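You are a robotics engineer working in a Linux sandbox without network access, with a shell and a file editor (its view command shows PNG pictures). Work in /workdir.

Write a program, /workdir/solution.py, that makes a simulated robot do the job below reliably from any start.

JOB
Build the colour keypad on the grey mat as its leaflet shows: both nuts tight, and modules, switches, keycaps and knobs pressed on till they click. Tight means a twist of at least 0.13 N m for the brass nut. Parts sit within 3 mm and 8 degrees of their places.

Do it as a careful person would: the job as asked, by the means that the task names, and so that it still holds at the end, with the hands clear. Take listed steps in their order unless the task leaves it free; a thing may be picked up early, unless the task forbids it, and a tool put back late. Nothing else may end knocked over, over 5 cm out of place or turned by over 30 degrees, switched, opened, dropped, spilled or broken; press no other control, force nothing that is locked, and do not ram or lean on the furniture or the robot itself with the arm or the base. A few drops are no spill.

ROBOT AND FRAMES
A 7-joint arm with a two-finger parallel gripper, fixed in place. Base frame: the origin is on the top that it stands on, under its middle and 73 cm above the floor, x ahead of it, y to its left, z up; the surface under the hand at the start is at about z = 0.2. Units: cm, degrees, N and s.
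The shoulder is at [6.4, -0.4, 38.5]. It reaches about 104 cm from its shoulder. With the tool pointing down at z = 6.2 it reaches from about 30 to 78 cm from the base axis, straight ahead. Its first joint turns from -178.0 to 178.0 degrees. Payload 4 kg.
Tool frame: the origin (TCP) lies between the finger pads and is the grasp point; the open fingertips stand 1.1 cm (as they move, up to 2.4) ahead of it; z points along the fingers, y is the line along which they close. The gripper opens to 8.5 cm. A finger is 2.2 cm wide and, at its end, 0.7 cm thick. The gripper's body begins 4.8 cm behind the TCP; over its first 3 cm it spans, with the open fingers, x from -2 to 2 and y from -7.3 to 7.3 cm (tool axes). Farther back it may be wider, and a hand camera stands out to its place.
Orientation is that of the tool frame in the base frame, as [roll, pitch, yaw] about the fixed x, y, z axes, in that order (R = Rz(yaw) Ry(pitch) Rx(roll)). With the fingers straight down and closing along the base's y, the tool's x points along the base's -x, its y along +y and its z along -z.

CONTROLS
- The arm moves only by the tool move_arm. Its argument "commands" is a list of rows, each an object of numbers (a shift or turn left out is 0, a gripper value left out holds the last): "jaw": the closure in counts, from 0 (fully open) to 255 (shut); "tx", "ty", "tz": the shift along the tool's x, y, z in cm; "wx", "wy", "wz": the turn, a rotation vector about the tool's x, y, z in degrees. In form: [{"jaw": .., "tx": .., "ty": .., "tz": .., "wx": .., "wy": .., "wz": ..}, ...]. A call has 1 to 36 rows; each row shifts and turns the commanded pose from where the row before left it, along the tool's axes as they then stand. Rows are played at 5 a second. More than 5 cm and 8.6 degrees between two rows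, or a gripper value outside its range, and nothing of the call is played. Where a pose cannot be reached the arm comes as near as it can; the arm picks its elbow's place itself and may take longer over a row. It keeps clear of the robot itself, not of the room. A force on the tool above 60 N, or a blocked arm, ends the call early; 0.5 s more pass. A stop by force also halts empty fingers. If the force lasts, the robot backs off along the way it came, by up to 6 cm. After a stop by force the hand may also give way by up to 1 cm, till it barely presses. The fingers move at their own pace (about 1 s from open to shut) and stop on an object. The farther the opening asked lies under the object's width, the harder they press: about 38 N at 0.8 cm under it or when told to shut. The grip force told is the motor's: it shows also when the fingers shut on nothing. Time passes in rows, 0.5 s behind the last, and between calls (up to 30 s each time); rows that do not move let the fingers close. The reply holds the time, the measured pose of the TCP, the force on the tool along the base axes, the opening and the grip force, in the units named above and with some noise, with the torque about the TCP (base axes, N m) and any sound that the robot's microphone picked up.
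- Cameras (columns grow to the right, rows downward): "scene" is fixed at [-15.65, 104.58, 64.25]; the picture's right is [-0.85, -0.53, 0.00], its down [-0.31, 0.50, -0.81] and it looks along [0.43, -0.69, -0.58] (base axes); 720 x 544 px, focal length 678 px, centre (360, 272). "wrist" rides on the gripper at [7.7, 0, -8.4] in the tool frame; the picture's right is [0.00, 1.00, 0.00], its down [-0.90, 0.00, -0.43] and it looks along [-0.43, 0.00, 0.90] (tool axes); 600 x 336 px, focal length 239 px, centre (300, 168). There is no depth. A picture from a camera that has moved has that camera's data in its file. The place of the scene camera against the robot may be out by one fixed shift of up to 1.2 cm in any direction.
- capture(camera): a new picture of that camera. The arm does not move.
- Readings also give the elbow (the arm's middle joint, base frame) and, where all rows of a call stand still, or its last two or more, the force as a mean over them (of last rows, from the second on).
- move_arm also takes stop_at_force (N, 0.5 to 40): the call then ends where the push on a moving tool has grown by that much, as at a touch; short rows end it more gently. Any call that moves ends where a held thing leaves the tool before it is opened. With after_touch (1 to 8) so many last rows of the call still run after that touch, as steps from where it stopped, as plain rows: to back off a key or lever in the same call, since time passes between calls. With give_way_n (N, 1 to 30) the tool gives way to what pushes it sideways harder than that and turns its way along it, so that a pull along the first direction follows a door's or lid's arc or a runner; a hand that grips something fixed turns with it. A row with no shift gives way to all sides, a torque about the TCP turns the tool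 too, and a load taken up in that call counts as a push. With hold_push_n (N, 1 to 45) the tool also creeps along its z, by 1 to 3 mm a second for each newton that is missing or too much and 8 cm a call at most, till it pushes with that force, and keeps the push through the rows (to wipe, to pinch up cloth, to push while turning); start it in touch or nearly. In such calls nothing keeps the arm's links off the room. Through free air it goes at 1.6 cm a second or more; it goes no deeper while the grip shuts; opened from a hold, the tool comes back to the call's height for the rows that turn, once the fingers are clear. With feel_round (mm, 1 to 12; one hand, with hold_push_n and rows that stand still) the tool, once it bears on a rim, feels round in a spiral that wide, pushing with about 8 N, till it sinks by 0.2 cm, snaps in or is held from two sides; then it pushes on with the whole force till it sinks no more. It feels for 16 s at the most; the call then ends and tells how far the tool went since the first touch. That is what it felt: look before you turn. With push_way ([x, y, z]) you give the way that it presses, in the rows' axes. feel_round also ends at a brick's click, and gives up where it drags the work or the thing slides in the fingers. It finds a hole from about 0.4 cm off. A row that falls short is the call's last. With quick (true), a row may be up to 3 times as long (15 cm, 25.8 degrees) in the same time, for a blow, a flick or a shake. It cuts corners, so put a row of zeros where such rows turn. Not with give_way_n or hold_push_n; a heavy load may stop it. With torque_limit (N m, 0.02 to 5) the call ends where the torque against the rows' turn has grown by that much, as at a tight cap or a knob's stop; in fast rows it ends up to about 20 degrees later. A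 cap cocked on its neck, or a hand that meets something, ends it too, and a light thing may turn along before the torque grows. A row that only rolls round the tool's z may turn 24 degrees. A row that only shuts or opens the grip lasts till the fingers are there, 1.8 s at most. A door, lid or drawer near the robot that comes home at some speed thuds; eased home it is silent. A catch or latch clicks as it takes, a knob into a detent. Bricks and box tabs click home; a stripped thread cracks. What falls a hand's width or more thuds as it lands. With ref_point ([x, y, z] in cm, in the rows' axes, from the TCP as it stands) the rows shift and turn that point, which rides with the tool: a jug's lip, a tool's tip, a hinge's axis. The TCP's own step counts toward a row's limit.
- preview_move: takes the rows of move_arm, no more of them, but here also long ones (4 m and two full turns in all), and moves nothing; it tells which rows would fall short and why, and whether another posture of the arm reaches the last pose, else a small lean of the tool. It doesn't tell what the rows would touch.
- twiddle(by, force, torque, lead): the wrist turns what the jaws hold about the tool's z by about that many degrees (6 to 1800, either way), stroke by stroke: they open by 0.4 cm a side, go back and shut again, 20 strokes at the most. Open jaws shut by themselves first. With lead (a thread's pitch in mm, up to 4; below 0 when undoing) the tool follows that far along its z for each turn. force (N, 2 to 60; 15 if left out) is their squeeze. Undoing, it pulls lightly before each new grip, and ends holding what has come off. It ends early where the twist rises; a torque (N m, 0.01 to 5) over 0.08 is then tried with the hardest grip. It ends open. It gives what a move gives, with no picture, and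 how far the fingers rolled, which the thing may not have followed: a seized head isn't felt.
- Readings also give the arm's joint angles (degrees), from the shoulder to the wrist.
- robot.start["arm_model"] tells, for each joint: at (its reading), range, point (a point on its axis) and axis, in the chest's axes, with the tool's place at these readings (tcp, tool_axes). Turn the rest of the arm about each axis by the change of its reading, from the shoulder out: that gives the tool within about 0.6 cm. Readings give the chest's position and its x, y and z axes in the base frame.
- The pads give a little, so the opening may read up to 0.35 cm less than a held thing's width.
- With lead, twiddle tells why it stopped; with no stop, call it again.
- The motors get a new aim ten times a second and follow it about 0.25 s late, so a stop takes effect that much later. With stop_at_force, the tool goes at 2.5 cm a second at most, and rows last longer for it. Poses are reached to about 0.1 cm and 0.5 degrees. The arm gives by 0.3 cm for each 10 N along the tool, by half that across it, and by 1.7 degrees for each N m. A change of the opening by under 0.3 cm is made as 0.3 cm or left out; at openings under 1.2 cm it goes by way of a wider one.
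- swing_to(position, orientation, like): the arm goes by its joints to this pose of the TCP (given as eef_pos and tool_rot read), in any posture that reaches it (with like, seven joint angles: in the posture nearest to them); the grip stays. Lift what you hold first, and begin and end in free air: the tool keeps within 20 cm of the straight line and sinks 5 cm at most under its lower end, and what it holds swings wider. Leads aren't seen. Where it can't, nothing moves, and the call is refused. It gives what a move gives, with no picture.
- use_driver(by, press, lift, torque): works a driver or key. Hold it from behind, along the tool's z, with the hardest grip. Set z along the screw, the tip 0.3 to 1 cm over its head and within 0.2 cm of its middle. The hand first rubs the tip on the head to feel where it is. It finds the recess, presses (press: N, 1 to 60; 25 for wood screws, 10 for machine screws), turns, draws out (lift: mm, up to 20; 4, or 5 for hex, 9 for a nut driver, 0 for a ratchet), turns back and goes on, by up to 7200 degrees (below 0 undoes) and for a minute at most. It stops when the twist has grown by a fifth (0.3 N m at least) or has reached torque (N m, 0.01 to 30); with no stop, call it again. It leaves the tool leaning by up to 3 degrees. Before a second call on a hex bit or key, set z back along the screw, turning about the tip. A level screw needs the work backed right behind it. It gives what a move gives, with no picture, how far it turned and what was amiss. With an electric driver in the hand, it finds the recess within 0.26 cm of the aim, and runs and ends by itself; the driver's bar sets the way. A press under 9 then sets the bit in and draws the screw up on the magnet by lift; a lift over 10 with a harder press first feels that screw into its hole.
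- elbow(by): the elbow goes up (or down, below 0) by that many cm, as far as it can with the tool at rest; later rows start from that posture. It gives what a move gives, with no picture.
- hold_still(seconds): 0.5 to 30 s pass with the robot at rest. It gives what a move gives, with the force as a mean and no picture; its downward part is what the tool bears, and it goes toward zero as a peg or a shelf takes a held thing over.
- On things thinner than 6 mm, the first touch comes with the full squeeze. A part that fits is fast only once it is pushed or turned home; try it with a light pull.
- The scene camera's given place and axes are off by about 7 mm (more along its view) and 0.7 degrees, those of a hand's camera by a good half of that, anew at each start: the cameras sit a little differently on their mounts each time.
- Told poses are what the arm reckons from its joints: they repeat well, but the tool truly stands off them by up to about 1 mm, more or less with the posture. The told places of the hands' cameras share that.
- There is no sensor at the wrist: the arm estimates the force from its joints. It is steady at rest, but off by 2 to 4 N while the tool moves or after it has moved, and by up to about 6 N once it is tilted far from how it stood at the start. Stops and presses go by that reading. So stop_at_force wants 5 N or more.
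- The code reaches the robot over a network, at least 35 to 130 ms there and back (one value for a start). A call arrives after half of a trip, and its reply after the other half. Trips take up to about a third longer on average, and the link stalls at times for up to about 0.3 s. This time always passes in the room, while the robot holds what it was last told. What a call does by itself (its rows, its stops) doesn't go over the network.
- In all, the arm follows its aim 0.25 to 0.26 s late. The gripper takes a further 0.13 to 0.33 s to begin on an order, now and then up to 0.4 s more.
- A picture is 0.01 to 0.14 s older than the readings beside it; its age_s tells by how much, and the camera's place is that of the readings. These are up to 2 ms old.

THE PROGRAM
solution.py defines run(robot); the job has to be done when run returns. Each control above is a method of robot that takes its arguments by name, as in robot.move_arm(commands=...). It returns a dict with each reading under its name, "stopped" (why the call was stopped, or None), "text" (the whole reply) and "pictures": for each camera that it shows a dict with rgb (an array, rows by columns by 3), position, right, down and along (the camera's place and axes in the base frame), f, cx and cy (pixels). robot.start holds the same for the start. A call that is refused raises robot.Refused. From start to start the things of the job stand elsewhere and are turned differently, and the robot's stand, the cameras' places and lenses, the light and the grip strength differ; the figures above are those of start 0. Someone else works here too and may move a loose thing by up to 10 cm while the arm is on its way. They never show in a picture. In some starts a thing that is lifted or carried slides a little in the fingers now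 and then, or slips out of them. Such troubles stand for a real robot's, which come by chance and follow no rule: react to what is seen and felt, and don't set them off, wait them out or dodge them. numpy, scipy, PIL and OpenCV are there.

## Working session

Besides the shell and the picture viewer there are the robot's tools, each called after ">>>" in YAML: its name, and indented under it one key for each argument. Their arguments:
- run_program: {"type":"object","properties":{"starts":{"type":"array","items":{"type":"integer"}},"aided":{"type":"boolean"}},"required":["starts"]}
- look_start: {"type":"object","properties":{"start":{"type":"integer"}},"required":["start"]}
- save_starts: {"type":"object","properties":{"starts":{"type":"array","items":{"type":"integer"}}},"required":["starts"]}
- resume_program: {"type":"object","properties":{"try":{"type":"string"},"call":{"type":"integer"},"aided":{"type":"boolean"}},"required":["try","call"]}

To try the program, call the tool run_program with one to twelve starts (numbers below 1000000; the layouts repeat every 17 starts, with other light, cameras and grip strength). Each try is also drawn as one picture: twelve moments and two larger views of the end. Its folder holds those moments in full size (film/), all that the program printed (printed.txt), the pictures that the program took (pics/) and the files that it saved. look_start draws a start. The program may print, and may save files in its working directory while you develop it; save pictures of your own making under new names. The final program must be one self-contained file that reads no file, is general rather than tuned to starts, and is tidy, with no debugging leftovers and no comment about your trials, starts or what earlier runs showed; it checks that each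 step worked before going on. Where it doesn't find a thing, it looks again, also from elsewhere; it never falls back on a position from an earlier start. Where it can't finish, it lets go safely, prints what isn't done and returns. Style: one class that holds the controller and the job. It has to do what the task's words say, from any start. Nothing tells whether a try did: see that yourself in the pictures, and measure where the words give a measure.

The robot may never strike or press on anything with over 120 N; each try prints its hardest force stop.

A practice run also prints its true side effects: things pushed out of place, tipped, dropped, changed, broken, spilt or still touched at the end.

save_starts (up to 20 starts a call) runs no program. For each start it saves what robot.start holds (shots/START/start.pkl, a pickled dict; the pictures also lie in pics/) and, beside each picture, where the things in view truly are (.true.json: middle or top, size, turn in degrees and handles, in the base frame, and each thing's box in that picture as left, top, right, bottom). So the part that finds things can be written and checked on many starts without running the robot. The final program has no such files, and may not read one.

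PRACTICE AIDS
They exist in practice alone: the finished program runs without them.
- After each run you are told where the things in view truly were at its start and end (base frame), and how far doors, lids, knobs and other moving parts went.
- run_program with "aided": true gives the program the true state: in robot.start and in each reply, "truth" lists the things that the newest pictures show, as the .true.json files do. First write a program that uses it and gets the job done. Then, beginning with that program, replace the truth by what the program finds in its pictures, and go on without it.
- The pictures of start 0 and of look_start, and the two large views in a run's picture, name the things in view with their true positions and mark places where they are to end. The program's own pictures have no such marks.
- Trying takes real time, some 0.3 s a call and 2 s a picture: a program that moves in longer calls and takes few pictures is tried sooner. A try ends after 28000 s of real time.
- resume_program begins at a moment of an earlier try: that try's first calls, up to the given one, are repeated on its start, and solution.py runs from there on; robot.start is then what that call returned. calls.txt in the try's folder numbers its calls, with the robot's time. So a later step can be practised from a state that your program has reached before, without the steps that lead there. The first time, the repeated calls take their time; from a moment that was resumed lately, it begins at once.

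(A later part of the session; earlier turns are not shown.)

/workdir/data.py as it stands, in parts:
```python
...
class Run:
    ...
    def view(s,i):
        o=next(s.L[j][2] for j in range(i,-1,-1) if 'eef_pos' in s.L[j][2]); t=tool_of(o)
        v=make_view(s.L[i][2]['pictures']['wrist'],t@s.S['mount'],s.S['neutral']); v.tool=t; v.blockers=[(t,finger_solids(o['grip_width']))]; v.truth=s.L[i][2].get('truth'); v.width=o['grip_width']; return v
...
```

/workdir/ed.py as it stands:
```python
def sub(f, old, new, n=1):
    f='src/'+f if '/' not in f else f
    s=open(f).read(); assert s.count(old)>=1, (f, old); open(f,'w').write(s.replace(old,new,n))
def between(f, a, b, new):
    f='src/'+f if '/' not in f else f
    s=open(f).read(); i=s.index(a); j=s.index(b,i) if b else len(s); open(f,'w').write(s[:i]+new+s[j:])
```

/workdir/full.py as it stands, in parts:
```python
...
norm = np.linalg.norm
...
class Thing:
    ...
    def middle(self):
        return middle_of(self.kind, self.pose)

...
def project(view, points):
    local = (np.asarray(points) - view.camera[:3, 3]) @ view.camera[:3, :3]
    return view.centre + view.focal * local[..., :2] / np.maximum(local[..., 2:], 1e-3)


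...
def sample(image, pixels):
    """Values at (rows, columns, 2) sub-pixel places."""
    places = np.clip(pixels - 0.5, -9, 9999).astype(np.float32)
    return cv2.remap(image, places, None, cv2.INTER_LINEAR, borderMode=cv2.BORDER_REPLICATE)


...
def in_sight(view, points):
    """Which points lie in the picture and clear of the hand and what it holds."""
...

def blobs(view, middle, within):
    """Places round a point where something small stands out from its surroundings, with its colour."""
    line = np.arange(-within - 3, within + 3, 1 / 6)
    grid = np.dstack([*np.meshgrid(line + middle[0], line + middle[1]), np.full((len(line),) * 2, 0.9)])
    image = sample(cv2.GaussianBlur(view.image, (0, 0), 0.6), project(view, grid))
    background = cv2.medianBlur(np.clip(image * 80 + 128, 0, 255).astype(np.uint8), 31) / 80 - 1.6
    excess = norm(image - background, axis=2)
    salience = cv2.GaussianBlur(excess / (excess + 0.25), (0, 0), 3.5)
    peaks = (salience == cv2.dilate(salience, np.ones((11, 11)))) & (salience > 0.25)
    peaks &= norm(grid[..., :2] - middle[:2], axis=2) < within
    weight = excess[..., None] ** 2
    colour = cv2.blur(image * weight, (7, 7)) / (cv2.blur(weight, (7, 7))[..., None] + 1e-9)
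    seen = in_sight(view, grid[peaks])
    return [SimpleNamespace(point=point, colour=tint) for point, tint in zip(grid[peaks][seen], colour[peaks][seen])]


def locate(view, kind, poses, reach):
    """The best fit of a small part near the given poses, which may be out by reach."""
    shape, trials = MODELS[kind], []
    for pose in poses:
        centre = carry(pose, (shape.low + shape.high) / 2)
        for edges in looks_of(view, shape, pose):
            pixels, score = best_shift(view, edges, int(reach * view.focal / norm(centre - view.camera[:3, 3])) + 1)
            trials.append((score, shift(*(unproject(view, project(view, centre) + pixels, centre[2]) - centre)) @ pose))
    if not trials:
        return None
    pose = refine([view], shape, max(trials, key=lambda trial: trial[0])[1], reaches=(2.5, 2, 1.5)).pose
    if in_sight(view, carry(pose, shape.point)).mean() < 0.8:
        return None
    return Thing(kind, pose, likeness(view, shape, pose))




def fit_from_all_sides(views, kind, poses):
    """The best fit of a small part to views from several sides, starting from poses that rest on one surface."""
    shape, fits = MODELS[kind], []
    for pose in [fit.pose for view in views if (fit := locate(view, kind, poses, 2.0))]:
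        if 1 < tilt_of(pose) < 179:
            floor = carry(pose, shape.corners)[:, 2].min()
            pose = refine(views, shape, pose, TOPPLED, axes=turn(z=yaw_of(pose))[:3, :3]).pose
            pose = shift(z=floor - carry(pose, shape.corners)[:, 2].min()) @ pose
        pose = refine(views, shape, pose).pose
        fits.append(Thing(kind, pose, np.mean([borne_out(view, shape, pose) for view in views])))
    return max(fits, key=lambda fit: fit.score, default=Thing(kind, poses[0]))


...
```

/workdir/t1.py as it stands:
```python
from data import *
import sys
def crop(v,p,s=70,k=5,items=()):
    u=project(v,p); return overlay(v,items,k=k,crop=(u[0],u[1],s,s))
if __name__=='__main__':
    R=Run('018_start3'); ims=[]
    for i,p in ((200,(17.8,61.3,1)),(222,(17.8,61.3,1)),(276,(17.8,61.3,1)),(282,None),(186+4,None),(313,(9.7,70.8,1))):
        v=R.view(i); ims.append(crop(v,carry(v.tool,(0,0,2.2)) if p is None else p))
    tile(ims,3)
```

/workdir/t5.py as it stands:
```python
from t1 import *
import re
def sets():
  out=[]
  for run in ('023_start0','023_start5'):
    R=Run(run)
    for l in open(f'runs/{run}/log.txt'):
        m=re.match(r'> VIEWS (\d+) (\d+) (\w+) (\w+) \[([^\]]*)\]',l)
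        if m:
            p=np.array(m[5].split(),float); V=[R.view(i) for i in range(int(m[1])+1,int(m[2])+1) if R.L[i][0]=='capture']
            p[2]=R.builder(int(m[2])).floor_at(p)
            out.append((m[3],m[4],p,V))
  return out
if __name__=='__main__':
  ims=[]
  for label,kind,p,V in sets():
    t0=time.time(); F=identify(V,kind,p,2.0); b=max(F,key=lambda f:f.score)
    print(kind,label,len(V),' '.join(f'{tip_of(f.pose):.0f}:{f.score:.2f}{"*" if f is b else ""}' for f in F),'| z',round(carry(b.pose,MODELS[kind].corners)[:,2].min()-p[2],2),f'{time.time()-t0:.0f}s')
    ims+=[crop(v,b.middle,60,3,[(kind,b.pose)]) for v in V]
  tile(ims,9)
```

```bash
cd /workdir; sed -n 175,269p src/g_controller.py; sed -n 1,30p src/h_survey.py; cat devrec.py data.py dbg.py ed.py exp9.py tr.sh lg.sh
```

```text
        self.untwist()
        return self.can_follow(self.clear_route(backed(tool, 6), self.opening) + [backed(tool, 3), tool])

    def safe_stretch(self, path):
        """How many poses of a path can be played before a straight wrist might flip over."""
        rolls = np.unwrap([heading_of(pose) - bearing_of(pose) for pose in [self.aim, *path]], period=360)
        straight = [abs(natural_joints(pose, 0)[5]) < 28 for pose in path]
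        rolled = np.cumsum(np.abs(np.diff(rolls)) * straight)
        return len(path) if not path or rolled[-1] < 80 else max(1, np.searchsorted(rolled, 65))

    def travel(self, goal, opening=None, rest=2):
        """Goes to a pose through free air."""
        stops = 0
        for _ in range(10):
            self.untwist()
            path = self.clear_route(goal, self.state["grip_width"] if opening is None else opening)
            count = self.safe_stretch(path)
            if not self.play(path[:count] + [goal] * (rest if count == len(path) else 0), opening):
                self.trace("STUCK")
                self.regroup()
                stops += 1
            elif count == len(path):
                return
            if stops > 1:
                break
        raise Stuck("the arm could not get where it had to")

    def fixtures(self):
        """The robot's stand, the leaflet, and the kit next door with its leaflet."""
        return [(np.eye(4), STAND), (self.leaflet, LEAFLET_BULK), (self.mat, OTHER_KIT),
                (self.mat @ LEAFLET, OTHER_LEAFLET)]

    def clearances(self, points, ignore=()):
        """How far each of some points is from the room and the things in it."""
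        if self.mat is None:
            return np.full(len(points), np.inf)
        low, high = points.min(0) - 5, points.max(0) + 5
        near = [thing for thing in self.things if thing not in ignore and (
            thing.kind not in SMALL or np.all((low < thing.pose[:3, 3]) & (thing.pose[:3, 3] < high)))]
        return np.min([distances(points, pose, solids) for pose, solids in
                       self.fixtures() + [(thing.pose, thing.bulk) for thing in near]], axis=0)

    def room(self, tool, opening, ignore=()):
        """The clearance of the hand and what it holds."""
        points = hand_points(round(opening, 1))
        if self.held:
            points = np.vstack([points, carry(self.held.grip, bulk_points(self.held))])
        return self.clearances(carry(tool, points), ignore).min()

    def floor_at(self, point):
        return MAT_TOP if np.all(np.abs(carry(inverse(self.mat), point)[:2]) < MAT_HALF) else 0.0

    # ---- looking

    def look(self):
        picture, tool = self.robot.capture(camera="wrist")["pictures"]["wrist"], self.tool()
        view = make_view(picture, tool @ self.mount, self.neutral)
        view.tool = tool
        view.blockers = [(tool, finger_solids(self.state["grip_width"]))]
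        if self.held:
            view.blockers.append((tool @ self.held.grip, self.held.bulk))
        return view

    def behind(self, view, things):
        """The view with what some things hide left out."""
        return SimpleNamespace(**{**vars(view), "blockers": view.blockers + [
            (thing.pose, thing.bulk) for thing in things]})

    def viewpoint(self, target, distance, heading, pitch, squint):
        """A pose from which the camera looks down on a point, leaning only as far as it has to.

        pitch turns the tool about its y, and squint is the angle from the tool's z to the line of sight.
        """
        tool = upright((0, 0, 0), heading) @ turn(y=pitch)
        sight = self.mount[:3, 3] + carry(turn(y=-squint), (0, 0, distance))
        tool = shift(*(target - carry(tool, sight))) @ tool
        axis = np.cross(UP, unit(np.append(target[:2] - SHOULDER[:2], 0)))
        for angle in sorted(range(-44, 45, 4), key=abs):
            pose = leaned(tool, target, axis, angle)
            low = carry(pose, hand_points(round(self.opening, 1)))[:, 2].min()
            if 30 < norm(wrist_of(pose)) < 71 and low > HOVER - 1 and self.room(pose, self.opening) > 1.5:
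                return pose
        return None

    def look_at(self, target, distance, headings, pitch=12.0, squint=12.0):
        for heading in headings:
            pose = self.viewpoint(np.asarray(target, float), distance, heading, pitch, squint)
            if pose is not None:
                try:
                    self.travel(pose)
                except Stuck:
                    continue
                return self.look()
        return None

    # ---- taking stock

    def take_mat(self, pose):
        """Keeps the mat's frame with its y toward the leaflet, which stands on the side away from the robot."""
        self.mat = pose if carry(inverse(pose), SHOULDER)[1] < 0 else pose @ turn(z=180)
        self.leaflet = self.mat @ LEAFLET

    def views_of_the_table(self):
        """First the scene camera's picture, then pictures from high above, all round the robot."""
        picture = self.robot.start["pictures"]["scene"]
        yield [make_view(picture, told_camera(picture), neutral_colour(picture["rgb"]))]
        views = []
        for bearing in range(-100, 101, 40):
            pose = turn(z=bearing) @ upright((48, 0, 40), 0) @ turn(y=22)
            if self.swing(pose, natural_joints(pose, 0)):
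                views.append(self.look())
        yield views

    def find_mat(self):
        """Finds the mat, takes its grey as the neutral colour, and gives a view of all of it."""
        for views in self.views_of_the_table():
            self.take_mat(scan(views, MODELS["mat"], MAT_TOP, (15, 0), 65, 1.5, range(180), True).pose)
            yaw = yaw_of(self.mat)
            if view := self.look_at(carry(self.mat, (0, 6, 0)), 46, [yaw + 90]):
                spots = project(view, carry(self.mat, MODELS["mat"].point * 0.8))
                self.neutral = np.median(sample(cv2.blur(view.picture["rgb"], (5, 5)), spots[None])[0], axis=0)
                view = self.look()
                found = scan([view], MODELS["mat"], MAT_TOP, self.mat[:2, 3], 6, 2.5, yaw + np.arange(-5, 6), True)
                self.take_mat(refine([view], MODELS["mat"], found.pose).pose)
                if found.score > 0.15:
import pickle,time,numpy as np,sys,cv2
SKIP=('stopped','text','time','eef_pos','tool_rot','contact_force','wrist_torque','grip_width','gripper_force','joint angles','elbow',"joints allow a turn about the tool's z of",'chest position','chest axes','truth','pictures','arm_model','stops so far')
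class Rec:
    def __init__(s,r):
        s.r=r; s.start=r.start; s.Refused=r.Refused; s.f=open('log.txt','w'); s.pk=open('rec.pkl','wb'); s.n=0; s.t0=time.time(); s.truth=r.start.get('truth')
        pickle.dump(('start',{},r.start),s.pk)
    def P(s,*a): print(*a,file=s.f,flush=True)
    def __getattr__(s,name):
        fn=getattr(s.r,name)
        def call(**kw):
            o=fn(**kw); s.n+=1
            if o.get('truth'): s.truth=o['truth']
            q=dict(o); q['pictures']={c:{**{k:v for k,v in p.items() if k!='rgb'},'png':cv2.imencode('.png',p['rgb'])[1]} for c,p in o.get('pictures',{}).items()}
            pickle.dump((name,kw,q),s.pk); s.pk.flush()
            a={k:(round(v,2) if isinstance(v,float) else v) for k,v in kw.items() if k not in('commands','position','like','orientation')}
            if 'eef_pos' in o:
                s.P(f"#{s.n} {name[:4]}{len(kw.get('commands',''))}",a or '',o['eef_pos'],o['tool_rot'],'F',o['contact_force'],'Tz',o['wrist_torque'][2],'w',o['grip_width'],o['gripper_force'],(o['stopped'] or '')[:150].replace('the force on the tool changed by as much as was asked; the commanded pose now lies on the row','TOUCH').replace("'s line, as far along as the tool got",''),{k:v for k,v in o.items() if k not in SKIP and k!='mean force' and not k.startswith('stopped')} or '','j',[round(j) for j in o['joint angles']],f"t{o['time']} r{time.time()-s.t0:.0f}")
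            else: s.P(f'#{s.n} {name}')
            return o
        return call
def load(run):
    import cv2,glob
    f=open(run+'/rec.pkl','rb'); out=[]
    while True:
        try: out.append(pickle.load(f))
        except EOFError: break
    files={c:sorted(glob.glob(f'{run}/pics/*_{c}.png'),key=lambda s:int(s.split('/')[-1].split('_')[0]))[1:] for c in ('wrist','scene')}
    for i,(n,kw,o) in enumerate(out):
        if n=='capture':
            for c,p in o['pictures'].items():
                if 'png' in p: p['rgb']=cv2.imdecode(p['png'],1)
                else: p['rgb']=cv2.imread(files[c].pop(0))[:,:,::-1].copy()
    return out
from dbg import *
from devrec import load
def survey_data(run):
    L=load('runs/'+run); S=pickle.load(open(f'runs/{run}/state.pkl','rb')); st=L[0][2]
    tool=shift(*st['eef_pos']); tool[:3,:3]=Rotation.from_euler('xyz',st['tool_rot'],degrees=True).as_matrix()
    told=inverse(tool)@told_camera(st['pictures']['wrist']); V=[]
    for n,kw,o in L:
        if n=='capture' and 'wrist' in o['pictures']:
            p=o['pictures']['wrist']; t=told_camera(p)@inverse(told)
            v=make_view(p,t@S['mount'],S['neutral']); v.tool=t; v.blockers=[(t,finger_solids(8.5))]; V.append(v)
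    S['V']=V; S['start']=st
    return S
RUNS={0:'006_start0',2:'006_start2',4:'007_start4',6:'007_start6',7:'007_start7',8:'007_start8',9:'007_start9',**{k:f'008_start{k}' for k in (1,3,5,10,11,12,13,14,15,16)}}
def truth(k):
    return json.load(open(f'shots/{k}/pics/000_scene.true.json'))['things']
def ortho(V,mat,z,scale=14,u=(-38,42),v=(-32,19)):
    X,Y=np.meshgrid(np.arange(*u,1/scale),np.arange(v[1],v[0],-1/scale))
    G=carry(mat,np.dstack([X,Y,np.full_like(X,z-.2)])); acc=0;W=0
    for w in V:
        seen=in_sight(w,G.reshape(-1,3)).reshape(X.shape)
        ray=unit(G-w.camera[:3,3]); wt=seen*ray[...,2]**24/norm(G-w.camera[:3,3],axis=2)**2
        acc=acc+wt[...,None]*sample(w.picture['rgb'].astype(np.float32),project(w,G)); W=W+wt
    return (acc/np.maximum(W,1e-20)[...,None]).astype(np.uint8)
def tool_of(o):
    t=shift(*o['eef_pos']); t[:3,:3]=Rotation.from_euler('xyz',o['tool_rot'],degrees=True).as_matrix(); return t
class Run:
    def __init__(s,run):
        import glob
        s.L=load('runs/'+run); s.run=run
        s.ns=sorted(int(f.split('_')[-1][:-4]) for f in glob.glob(f'runs/{run}/st_*.pkl'))
        s.S=s.state(s.ns[-1])
    def state(s,n): return pickle.load(open(f'runs/{s.run}/st_{max(k for k in s.ns if k<=max(n,s.ns[0]))}.pkl','rb'))
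    def view(s,i):
        o=next(s.L[j][2] for j in range(i,-1,-1) if 'eef_pos' in s.L[j][2]); t=tool_of(o)
        v=make_view(s.L[i][2]['pictures']['wrist'],t@s.S['mount'],s.S['neutral']); v.tool=t; v.blockers=[(t,finger_solids(o['grip_width']))]; v.truth=s.L[i][2].get('truth'); v.width=o['grip_width']; return v
    def builder(s,n):
        b=KeypadBuilder.__new__(KeypadBuilder); vars(b).update(s.state(n)); b.state=next(s.L[j][2] for j in range(n,-1,-1) if 'eef_pos' in s.L[j][2]); return b
from full import *
import pickle,json,time
np.set_printoptions(precision=2,suppress=True,linewidth=200)
def gam(a,g=.65): return (255*(a/255.)**g).astype(np.uint8)
def overlay(view,items,k=2,crop=None,g=.65):
    im=cv2.resize(gam(view.picture['rgb'],g),None,fx=k,fy=k,interpolation=cv2.INTER_CUBIC)
    for it in items:
        n,pose=it[:2]; e=visible_edges(view,MODELS[n] if isinstance(n,str) else n,pose)
        for p,nn in zip(e.pixel*k-.5,e.normal):
            t=np.array([-nn[1],nn[0]])*k*.6
            cv2.line(im,tuple(np.round((p-t)*16).astype(int).tolist()),tuple(np.round((p+t)*16).astype(int).tolist()),(255,0,255),1,cv2.LINE_AA,4)
        if len(it)>2 and len(e.pixel): cv2.putText(im,it[2],tuple(int(a) for a in e.pixel.min(0)*k),0,.45,(255,255,0),1)
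    if crop is not None:
        u,v,w,h=crop; im=cv2.getRectSubPix(im,(w*k,h*k),(float(u*k),float(v*k)))
    return im
def tile(ims,n,name='v/a.png'):
    ims=list(ims)+[np.zeros_like(ims[0])]*(-len(ims)%n)
    cv2.imwrite('/workdir/'+name,np.vstack([np.hstack(ims[k:k+n]) for k in range(0,len(ims),n)])[:,:,::-1])
def pp(p): return f'({p[0,3]:.2f},{p[1,3]:.2f},{p[2,3]:.2f} y{yaw_of(p):.1f} t{tilt_of(p):.1f})'
def sub(f, old, new, n=1):
    f='src/'+f if '/' not in f else f
    s=open(f).read(); assert s.count(old)>=1, (f, old); open(f,'w').write(s.replace(old,new,n))
def between(f, a, b, new):
    f='src/'+f if '/' not in f else f
    s=open(f).read(); i=s.index(a); j=s.index(b,i) if b else len(s); open(f,'w').write(s[:i]+new+s[j:])
# deliberate drops (dev only) to practise the recovery
from dev import *
import random
class Z(Dev):
    plan={}
    def line_up(s,step,offset=np.eye(4)):
        key=len(s.done); n=s.plan.get(key,0)
        if n:
            s.plan={**s.plan,key:n-1}
            goal=s.goal_for(step); large=step.kind not in SMALL
            end=shift(z=4)@goal@shift(y=8*np.sign(carry(inverse(goal),s.aim[:3,3])[1])) if large else shift(z=3)@goal
            path=s.clear_route(end,s.state['grip_width']); k=max(1,int(len(path)*random.uniform(.15,.95)))
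            rows=s.rows_along(path[:k+1]); rows[max(0,k-2)]['jaw']=float(np.interp(min(s.state['grip_width']+1.5,8.5),*JAW_OPENINGS))
            s.call('move_arm',commands=rows[:36]); s.aim=s.tool(); s.opening=s.state['grip_width']; s.trace('DROP',step.kind,k,len(path))
            s.fallen,s.held=s.held,None; s.fallen.pose=s.tool()@s.fallen.grip
            raise Trouble('dropped on purpose')
        return super().line_up(step,offset)
    def fit(s,step):
        if len(s.done)>=s.upto: raise Trouble('enough')
        super().fit(step)
#!/bin/bash
# tr.sh RUN step_from step_to [width]: trace lines of some steps, with call numbers; examined lines are cut to their result
awk -v a=$2 -v b=$3 '/^#/{n=$1} /^=====/{s=$2} s!=""&&s>=a&&s<=b&&/^(>|=====)/{print n,$0}' /workdir/runs/$1/log.txt | grep -v "> keypad\|> check\|> in hand\|> pressed\|> touch\|on purpose" | python3 -c "
import sys,re
for l in sys.stdin:
    m=re.match(r'(#\d+ > examined \w+ \d) (.*) (\(.*\))',l)
    if m: l=m[1]+' '+' '.join(sorted(m[2].split(),key=lambda s:-float(s.split(':')[1]))[:2])+' '+m[3]
    print(l.rstrip().replace('np.float64','')[:${4:-150}])"
#!/bin/bash
# lg.sh RUN from to : compact log between call numbers
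awk -v a="#$2" -v b="#$3" '$1==a{p=1} p{print} $1==b{exit}' /workdir/runs/$1/log.txt | sed -e 's/; the commanded pose is now the measured one//g' -e "s/{'stopped in[^}]*}//" -e 's/ r[0-9]*$//' -e 's/ Tz [-0-9.]*//' -e "s/stop_at_force/s/; s/hold_push_n/h/" | cut -c1-${4:-210}
```

```bash
cd /workdir; cat t8.py t9.py t10.py; ls runs | tail -30; df -h /workdir | tail -1
```

```text
from t1 import *
CASES=[('025_start18',144,'nut',(27.9,-33.6,.2),0),('025_start18',303,'nut',(27.4,-52.8,.2),None),('025_start22',192,'nut',(52.9,-29.2,.2),0),('025_start31',201,'nut',(24.5,50.2,.2),0),
('025_start22',322,'nut',(49.2,-23,2.7),0),('025_start17',177,'nut',(26.3,55.8,.2),59),('025_start22',414,'radio',(53.9,-14.1,.2),50),('025_start31',368,'screen',(26.3,50.2,.2),122),
('025_start18',172,'nut',(23.1,-29.5,.2),90),('025_start18',1311,'radio',(43.3,-24.9,.2),90),('025_start18',1388,'screen',(33.4,-24.7,.2),0),('025_start22',741,'switch',(60.5,-30.2,.2),90)]
RR={}
def views(run,n,k=3):
    if run not in RR: RR[run]=Run(run)
    R=RR[run]; return R,[R.view(i) for i in [i for i in range(n+1) if R.L[i][0]=='capture'][-k:]]
if __name__=='__main__':
  ims=[]
  for run,n,kind,p,tip in CASES:
    R,V=views(run,n); p=np.array(p)
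    F=[fit_from_all_sides(V,kind,P) for P in rest_poses(kind,p)]; b=max(F,key=lambda f:f.score)
    print(run,n,kind,tip,' '.join(f'{tip_of(f.pose):.0f}:{f.score:.2f}{"*" if f is b else ""}' for f in F))
    ims+=[crop(v,p+(0,0,.7),60,4,[(kind,F[0].pose if tip==0 else b.pose)]) for v in V]
  tile(ims,6)
from t8 import *
SEEK=[('025_start22',446,'radio',(50.7,-20.3,1.2)),('025_start31',217,'nut',(20.4,53.7,.9)),('025_start31',316,'screen',(26.3,50.2,1.7)),('025_start22',150,'nut',(49.2,-23,3.4)),
('025_start22',338,'nut',(45.5,-23.3,3.6)),('025_start17',140,'nut',(26.3,55.8,1.2)),('025_start18',1419,'switch',(25.2,-33.4,1)),('025_start18',161,'nut',(23.1,-29.5,1.3)),('025_start17',306,'nut',(32.1,54.9,.9)),('025_start22',733,'switch',(60.5,-30.2,1))]
if __name__=='__main__':
  ims=[]
  for run,n,kind,p in SEEK[:6]:
    R,V=views(run,n,2)
    for v in V:
        im=crop(v,np.array(p),120,3); u=project(v,np.array(p))
        for m in blobs(v,np.array(p),8):
            q=(project(v,m.point)-u)*3+180; cv2.circle(im,tuple(q.astype(int).tolist()),4,(255,0,0),-1); cv2.putText(im,f'{m.colour[1]:.1f},{m.colour[2]:.1f}',tuple(q.astype(int).tolist()),0,.4,(0,255,255),1)
        ims.append(im)
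  tile(ims,4)
from t8 import *
import t5,os
if not os.path.exists('cases.pkl'):
    C=[(kind,label,p,[(v.picture,v.camera,v.tool,v.width,Run.__dict__ and None) for v in V]) for label,kind,p,V in []]
    out=[]
    for label,kind,p,V in t5.sets(): out.append((kind,label,p,V))
    for run,n,kind,p,tip in CASES:
        if tip is not None: out.append((kind,str(tip),np.array(p),views(run,n)[1]))
    for c in out:
        for v in c[3]: v.truth=None; v.picture={**v.picture,'png':None}
    pickle.dump(out,open('cases.pkl','wb'))
C=pickle.load(open('cases.pkl','rb'))
def one(c):
    kind,label,p,V=c
    F=[fit_from_all_sides(V,kind,P) for P in rest_poses(kind,p)]; F.sort(key=lambda f:-f.score)
    return f'{kind}{label} '+' '.join(f'{tip_of(f.pose):.0f}:{f.score:.2f}' for f in F[:2])
if __name__=='__main__':
    with multiprocessing.Pool(2) as pool: r=pool.map(one,C)
    for i in range(0,len(r),4): print(' | '.join(x.ljust(30) for x in r[i:i+4]))
011_start4
012_start4
013_start4
014_start4
015_start4
016_start4
017_start4
018_start3
018_start7
019_start18
019_start19
019_start23
019_start27
019_start30
019_start31
019_start4
019_start7
020_start7
021_start7
022_start4
023_start0
023_start5
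024_start17
024_start18
024_start22
024_start31
025_start17
025_start18
025_start22
025_start31
/dev/vda        252G  4.4G   77G   6% /
```

```bash
cd /workdir; cp -r src src_v4; cat t_stock.py t1.py; cat t7.py; grep -n "suspects" runs/025_*/log.txt | cut -c1-120 | head -50
```

```text
from data import *
import sys
class Fake:
    def __init__(s,st): s.start=st
for k in map(int,sys.argv[1:]):
    S=survey_data(RUNS[k]); V=S['V'][1:10]; b=KeypadBuilder(Fake(S['start'])); b.take_mat(S["mat"]); b.mount=S['mount']; T=truth(k)
    b.things=[Thing(t.kind,t.pose) for t in pickle.load(open(f'runs/{RUNS[k]}/large.pkl','rb'))]; t0=time.time()
    for v in V: b.note_parts(v,unproject(v,v.centre-(0,40),0),24)
    print(k,' '.join(kind+':'+','.join(f'{t.merit*10:.0f}' for t in sorted((t for t in b.things if t.kind==kind),key=lambda t:-t.merit)) for kind in SMALL),f'{time.time()-t0:.0f}s',flush=True)
from data import *
import sys
def crop(v,p,s=70,k=5,items=()):
    u=project(v,p); return overlay(v,items,k=k,crop=(u[0],u[1],s,s))
if __name__=='__main__':
    R=Run('018_start3'); ims=[]
    for i,p in ((200,(17.8,61.3,1)),(222,(17.8,61.3,1)),(276,(17.8,61.3,1)),(282,None),(186+4,None),(313,(9.7,70.8,1))):
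        v=R.view(i); ims.append(crop(v,carry(v.tool,(0,0,2.2)) if p is None else p))
    tile(ims,3)
from t5 import *
R=Run('023_start0'); S=sets()
for label,kind,p,V in [S[i] for i in (0,2,8,16)]:
    b=R.builder(30); b.trace=lambda *a: print(*[pp(x) if isinstance(x,np.ndarray) else x for x in a])
    for t in b.things: t.sure=t.merit>.15
    b.views_round=lambda *a:V; t0=time.time()
    print(label,kind,b.seek(kind,V[:2],p+(3,3,6),22),time.time()-t0)
runs/025_start17/log.txt:182:> suspects nut 0.82@15,57 0.80@15,57 0.51@26,56 0.49@26,56 0.35@32,37
runs/025_start17/log.txt:220:> suspects nut 0.54@26,56 0.50@26,56 0.45@19,60 0.42@19,60 0.33@30,37
runs/025_start17/log.txt:390:> suspects nut 0.78@19,60 0.64@32,55 0.62@32,55 0.49@32,50 0.48@32,50 0.50@38,50 0.52@42,50
runs/025_start17/log.txt:456:> suspects radio 0.51@33,71 0.41@33,70 0.40@29,71 0.39@23,71 0.38@17,17 0.38@16,18 0.35@26,
runs/025_start17/log.txt:1044:> suspects screen 0.59@18,63 0.57@18,63 0.52@18,63 0.50@18,64 0.43@16,58 0.49@17,72 0.40@2
runs/025_start17/log.txt:1089:> suspects switch 0.71@25,61 0.69@25,61 0.29@35,70 0.21@25,70 0.18@21,70 0.20@37,71
runs/025_start18/log.txt:171:> suspects nut 0.74@28,-34 0.68@28,-34 0.37@29,-40 0.37@29,-41 0.37@27,-52 0.27@36,-41 0.27
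runs/025_start18/log.txt:207:> suspects nut 0.39@23,-29 0.33@23,-29 0.34@29,-40 0.31@30,-40 0.33@27,-53 0.23@32,-40 0.21
runs/025_start18/log.txt:1510:> suspects radio 0.87@31,-33 0.83@31,-32 0.27@16,-38 0.35@17,-17 0.30@48,-39 0.30@17,-17 0
runs/025_start18/log.txt:1638:> suspects screen 0.69@33,-25 0.68@33,-25 0.39@31,-20 0.39@27,-20 0.45@16,-16 0.45@17,-17 
runs/025_start18/log.txt:1692:> suspects switch 0.79@28,-37 0.78@28,-37 0.63@25,-33 0.61@25,-33 0.62@15,-39 0.57@15,-39 
runs/025_start22/log.txt:196:> suspects nut 0.50@44,-30 0.39@44,-22 0.43@44,-36 0.27@49,-23 0.27@49,-24 0.26@65,-29
runs/025_start22/log.txt:239:> suspects nut 0.76@53,-29 0.74@53,-29 0.48@44,-30 0.48@44,-32 0.45@44,-30 0.39@49,-23 0.38
runs/025_start22/log.txt:386:> suspects nut 0.53@44,-44 0.51@48,-20 0.46@44,-22 0.46@47,-23 0.46@49,-23 0.46@32,-43 0.34
runs/025_start22/log.txt:428:> suspects nut 0.37@31,-30 0.36@46,-23 0.33@45,-30 0.30@32,-37 0.24@45,-30 0.21@37,-36 0.21
runs/025_start22/log.txt:507:> suspects radio 0.54@54,-14 0.53@54,-14 0.37@54,-14 0.34@66,-23 0.30@13,-16 0.29@66,-27 0.
runs/025_start22/log.txt:555:> suspects radio 0.29@66,-27 0.23@68,-17
runs/025_start22/log.txt:583:> suspects radio 0.34@66,-22 0.32@13,-16 0.32@66,-26 0.30@66,-31 0.31@66,-45 0.25@12,-46 0.
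runs/025_start22/log.txt:649:> suspects radio 0.38@66,-31 0.13@34,-31 0.35@66,-26 0.35@66,-22 0.32@66,-38 0.32@66,-21 0.
runs/025_start22/log.txt:739:> suspects radio 0.45@37,-49 0.35@12,-17 0.33@19,-52 0.38@68,-17 0.32@12,-16 0.31@12,-17 0.
runs/025_start22/log.txt:783:> suspects screen 0.55@53,-21 0.48@53,-22 0.40@66,-21 0.20@45,-17 0.19@58,-17 0.15@65,-29
runs/025_start22/log.txt:857:> suspects switch 0.56@51,-29 0.55@51,-29 0.58@45,-15 0.65@65,-28 0.49@45,-16 0.34@52,-47 0
runs/025_start22/log.txt:887:> suspects switch 0.50@61,-30 0.48@60,-30 0.49@65,-29 0.46@45,-16 0.41@45,-16 0.17@65,-21 0
runs/025_start31/log.txt:249:> suspects nut 0.50@24,51 0.41@29,45 0.43@29,32 0.33@29,65 0.29@36,40 0.26@34,32
runs/025_start31/log.txt:280:> suspects nut 0.40@29,32 0.36@29,65
runs/025_start31/log.txt:355:> suspects radio 0.75@29,50 0.74@29,50 0.35@21,66 0.35@17,68
runs/025_start31/log.txt:419:> suspects screen 0.33@26,66 0.22@19,54 0.31@21,66 0.33@16,68 0.17@19,54 0.23@35,37
runs/025_start31/log.txt:1655:> suspects switch 0.68@27,46 0.68@27,46 0.34@20,54
```

```bash
cd /workdir; cat > e1.py <<'EOF'
from ed import *
between('d_parts.py','def blobs(','def locate(','''def blobs(view, middle, within):
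    """Places round a point where something small stands out from its surroundings, with its colour."""
    line = np.arange(-within - 3, within + 3, 1 / 6)
    grid = np.dstack([*np.meshgrid(line + middle[0], line + middle[1]), np.full((len(line),) * 2, 0.9)])
    image = sample(cv2.GaussianBlur(view.image, (0, 0), 0.6), project(view, grid))
    floor = grid[::2, ::2] + (grid[::2, ::2] - view.camera[:3, 3]) * 0.7 / (view.camera[2, 3] - 0.9)
    free = in_sight(view, floor.reshape(-1, 3)).reshape(floor.shape[:2]).astype(np.float32)
    free = cv2.erode(cv2.resize(free, image.shape[:2], interpolation=cv2.INTER_NEAREST), np.ones((3, 3)))
    around = cv2.blur(image * free[..., None], (41, 41)) / (cv2.blur(free, (41, 41))[..., None] + 1e-3)
    image = np.where(free[..., None] > 0, image, around)
    background = cv2.medianBlur(np.clip(image * 80 + 128, 0, 255).astype(np.uint8), 31) / 80 - 1.6
    excess = norm(image - background, axis=2) * free
    salience = cv2.GaussianBlur(excess / (excess + 0.25), (0, 0), 3.5)
    peaks = (salience == cv2.dilate(salience, np.ones((11, 11)))) & (salience > 0.25)
    peaks &= norm(grid[..., :2] - middle[:2], axis=2) < within
    weight = excess[..., None] ** 2
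    colour = cv2.blur(image * weight, (7, 7)) / (cv2.blur(weight, (7, 7))[..., None] + 1e-9)
    return [SimpleNamespace(point=point, colour=tint) for point, tint in zip(grid[peaks], colour[peaks])]


''')
sub('d_parts.py','\n\n\n\n\ndef fit_from','\n\n\ndef fit_from')
EOF
export OMP_NUM_THREADS=1; cp full.py full_old.py; (python3 t_stock.py 0 1 2 3 4 5 6 7 8 > o1.txt &  python3 t_stock.py 9 10 11 12 13 14 15 16 > o2.txt; wait); cat o1.txt o2.txt; python3 e1.py; ./build.sh; echo NEW; (python3 t_stock.py 0 1 2 3 4 5 6 7 8 > o3.txt &  python3 t_stock.py 9 10 11 12 13 14 15 16 > o4.txt; wait); cat o3.txt o4.txt
```

```text
0 nut:15,10 radio:0 screen:7 switch:10,10,9,7,5,4 knob:16,8 red:6 green:5 blue:12 yellow:3 white:11 purple:12 23s
1 nut:15,11 radio:4 screen:2 switch:12,9,6,4,4,2 knob:17,12 red:5 green:11 blue:5 yellow: white:9 purple:5 17s
2 nut:14 radio:5 screen:5,2 switch:11,5,4,3,3 knob:13,10 red:4 green:5 blue:6 yellow:12 white:6 purple:5 25s
3 nut:14,3 radio:4 screen:2,1 switch:11,9,6,6,4,1 knob:9,2 red:1 green:10 blue:9 yellow:13 white:0 purple:5 19s
4 nut:10,7 radio:5 screen:5 switch:10,9,9,8,4,4 knob:7,2 red:12 green:6 blue:10 yellow:11 white:6 purple:5 17s
5 nut:10,6 radio: screen:10,0 switch:10,9,8,7,5,4 knob:8,7 red:5 green:5 blue:12 yellow:7 white:5 purple:5 23s
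6 nut:13,7 radio:9 screen:9 switch:11,10,7,6,4,2 knob:14,8 red:9 green:13 blue:6 yellow:7 white:9 purple:5 18s
7 nut:7,6 radio:3 screen:11 switch:10,9,9,5,5,3 knob:10,7 red:4 green:4 blue:7 yellow:9 white:6 purple:9 22s
8 nut:14,13 radio:5,1 screen:6 switch:11,9,5,5,4,1 knob:6,1 red:4 green:4 blue:11 yellow:8 white:9 purple:11 16s
9 nut:14,2 radio:3 screen:7 switch:8,6,6,4,3,2 knob:9,2 red:5 green:10 blue:9 yellow:10 white:8 purple:5 23s
10 nut:18,7 radio:7 screen:3 switch:10,10,9,8,5,4 knob:12,12 red:5 green:11 blue:11 yellow:6 white:12 purple:7 24s
11 nut:11,4 radio:0 screen:2 switch:7,7,6,5,4,4 knob:8,7 red:3 green:3 blue:3 yellow:6 white:6 purple:4 27s
12 nut:6,5 radio:7 screen:14,0 switch:8,8,5,5,4,4 knob:10,8 red:10 green:4 blue:6 yellow:5 white:4 purple:4 20s
13 nut:14,10 radio:0 screen:2 switch:9,8,6,6,4,4 knob:7,3 red:11 green:5 blue:9 yellow:6 white:5,0 purple:5 16s
14 nut:15,7 radio:12 screen:10 switch:10,6,5,5,5,5 knob:12,4 red:5 green:10 blue:5 yellow:14 white:5 purple:8 21s
15 nut:7,5 radio:5 screen:12,1,0 switch:10,10,5,5,5,1 knob:7,6 red:8 green:4 blue:9 yellow:6 white:6 purple:4 28s
16 nut:13,7 radio:7 screen:11 switch:10,6,6,5,4,2 knob:6,2 red:7 green:8 blue:12 yellow:6 white:8 purple:10 19s
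NEW
0 nut:15,10 radio:0 screen:7 switch:10,10,9,7,5,4 knob:16,9 red:6 green:5 blue:12 yellow:7 white:11 purple:12 23s
1 nut:15,11 radio:4 screen:2 switch:12,9,6,4,4,2 knob:17,12 red:5 green:11 blue:5 yellow: white:9 purple:5 20s
2 nut:14 radio:4 screen:5,1 switch:11,5,4,3,3 knob:13,10 red:4 green:5 blue:6 yellow:12 white:6 purple:5 25s
3 nut:14,3 radio:4 screen:4,1 switch:11,9,6,6,4,1 knob:9,2 red:1 green:10 blue:9 yellow:13 white:0 purple:5 28s
4 nut:10,7 radio:5 screen:5 switch:10,9,9,8,4,4 knob:7,2 red:12 green:6 blue:10 yellow:11 white:7 purple:5 20s
5 nut:10,6 radio: screen:7,1 switch:10,9,8,7,5,4 knob:8,7 red:5 green:5 blue:12 yellow:7 white:5 purple:5 25s
6 nut:13,7 radio:8 screen:8 switch:11,10,7,6,4,2 knob:14,8 red:9 green:13 blue:6 yellow:7 white:9 purple:5 23s
7 nut:7,6 radio:3 screen:11 switch:10,9,9,5,5,3 knob:10,7 red:4 green:4 blue:7 yellow:9 white:6 purple:9 29s
8 nut:14,13 radio:5,1 screen:6 switch:11,9,5,5,4,1 knob:6,1 red:4 green:4 blue:11 yellow:8 white:9 purple:11 18s
9 nut:14,2 radio:4 screen:7 switch:8,6,6,4,3,2 knob:9,2 red:5 green:10 blue:9 yellow:10 white:8 purple:5 21s
10 nut:18,7 radio:7 screen:3 switch:10,10,9,8,5,4 knob:12,12 red:5 green:11 blue:11 yellow:6 white:12 purple:7 25s
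11 nut:11,4 radio:0 screen:2,1,0 switch:7,7,6,5,4,4 knob:8,7 red:3 green:3 blue:3 yellow:6 white:6 purple:4 27s
12 nut:5,5 radio:7 screen:14,0 switch:8,8,5,5,4,4 knob:10,8 red:10 green:4 blue:6 yellow:5 white:4 purple:4 30s
13 nut:14,10 radio:0 screen:2 switch:9,8,6,6,4,4 knob:7,3 red:11 green:5 blue:9 yellow:6 white:5,0 purple:5 20s
14 nut:15,7 radio:12 screen:10 switch:10,6,5,5,5,5 knob:12,4 red:5 green:10 blue:5 yellow:14 white:5 purple:8 28s
15 nut:7,5 radio:5 screen:12,1,1,0 switch:10,10,5,5,5,3 knob:7,6 red:8 green:4 blue:9 yellow:6 white:6 purple:4 31s
16 nut:13,7 radio:7 screen:10 switch:10,6,6,5,4,2 knob:6,2 red:7 green:8 blue:12 yellow:6 white:8 purple:10 23s
```

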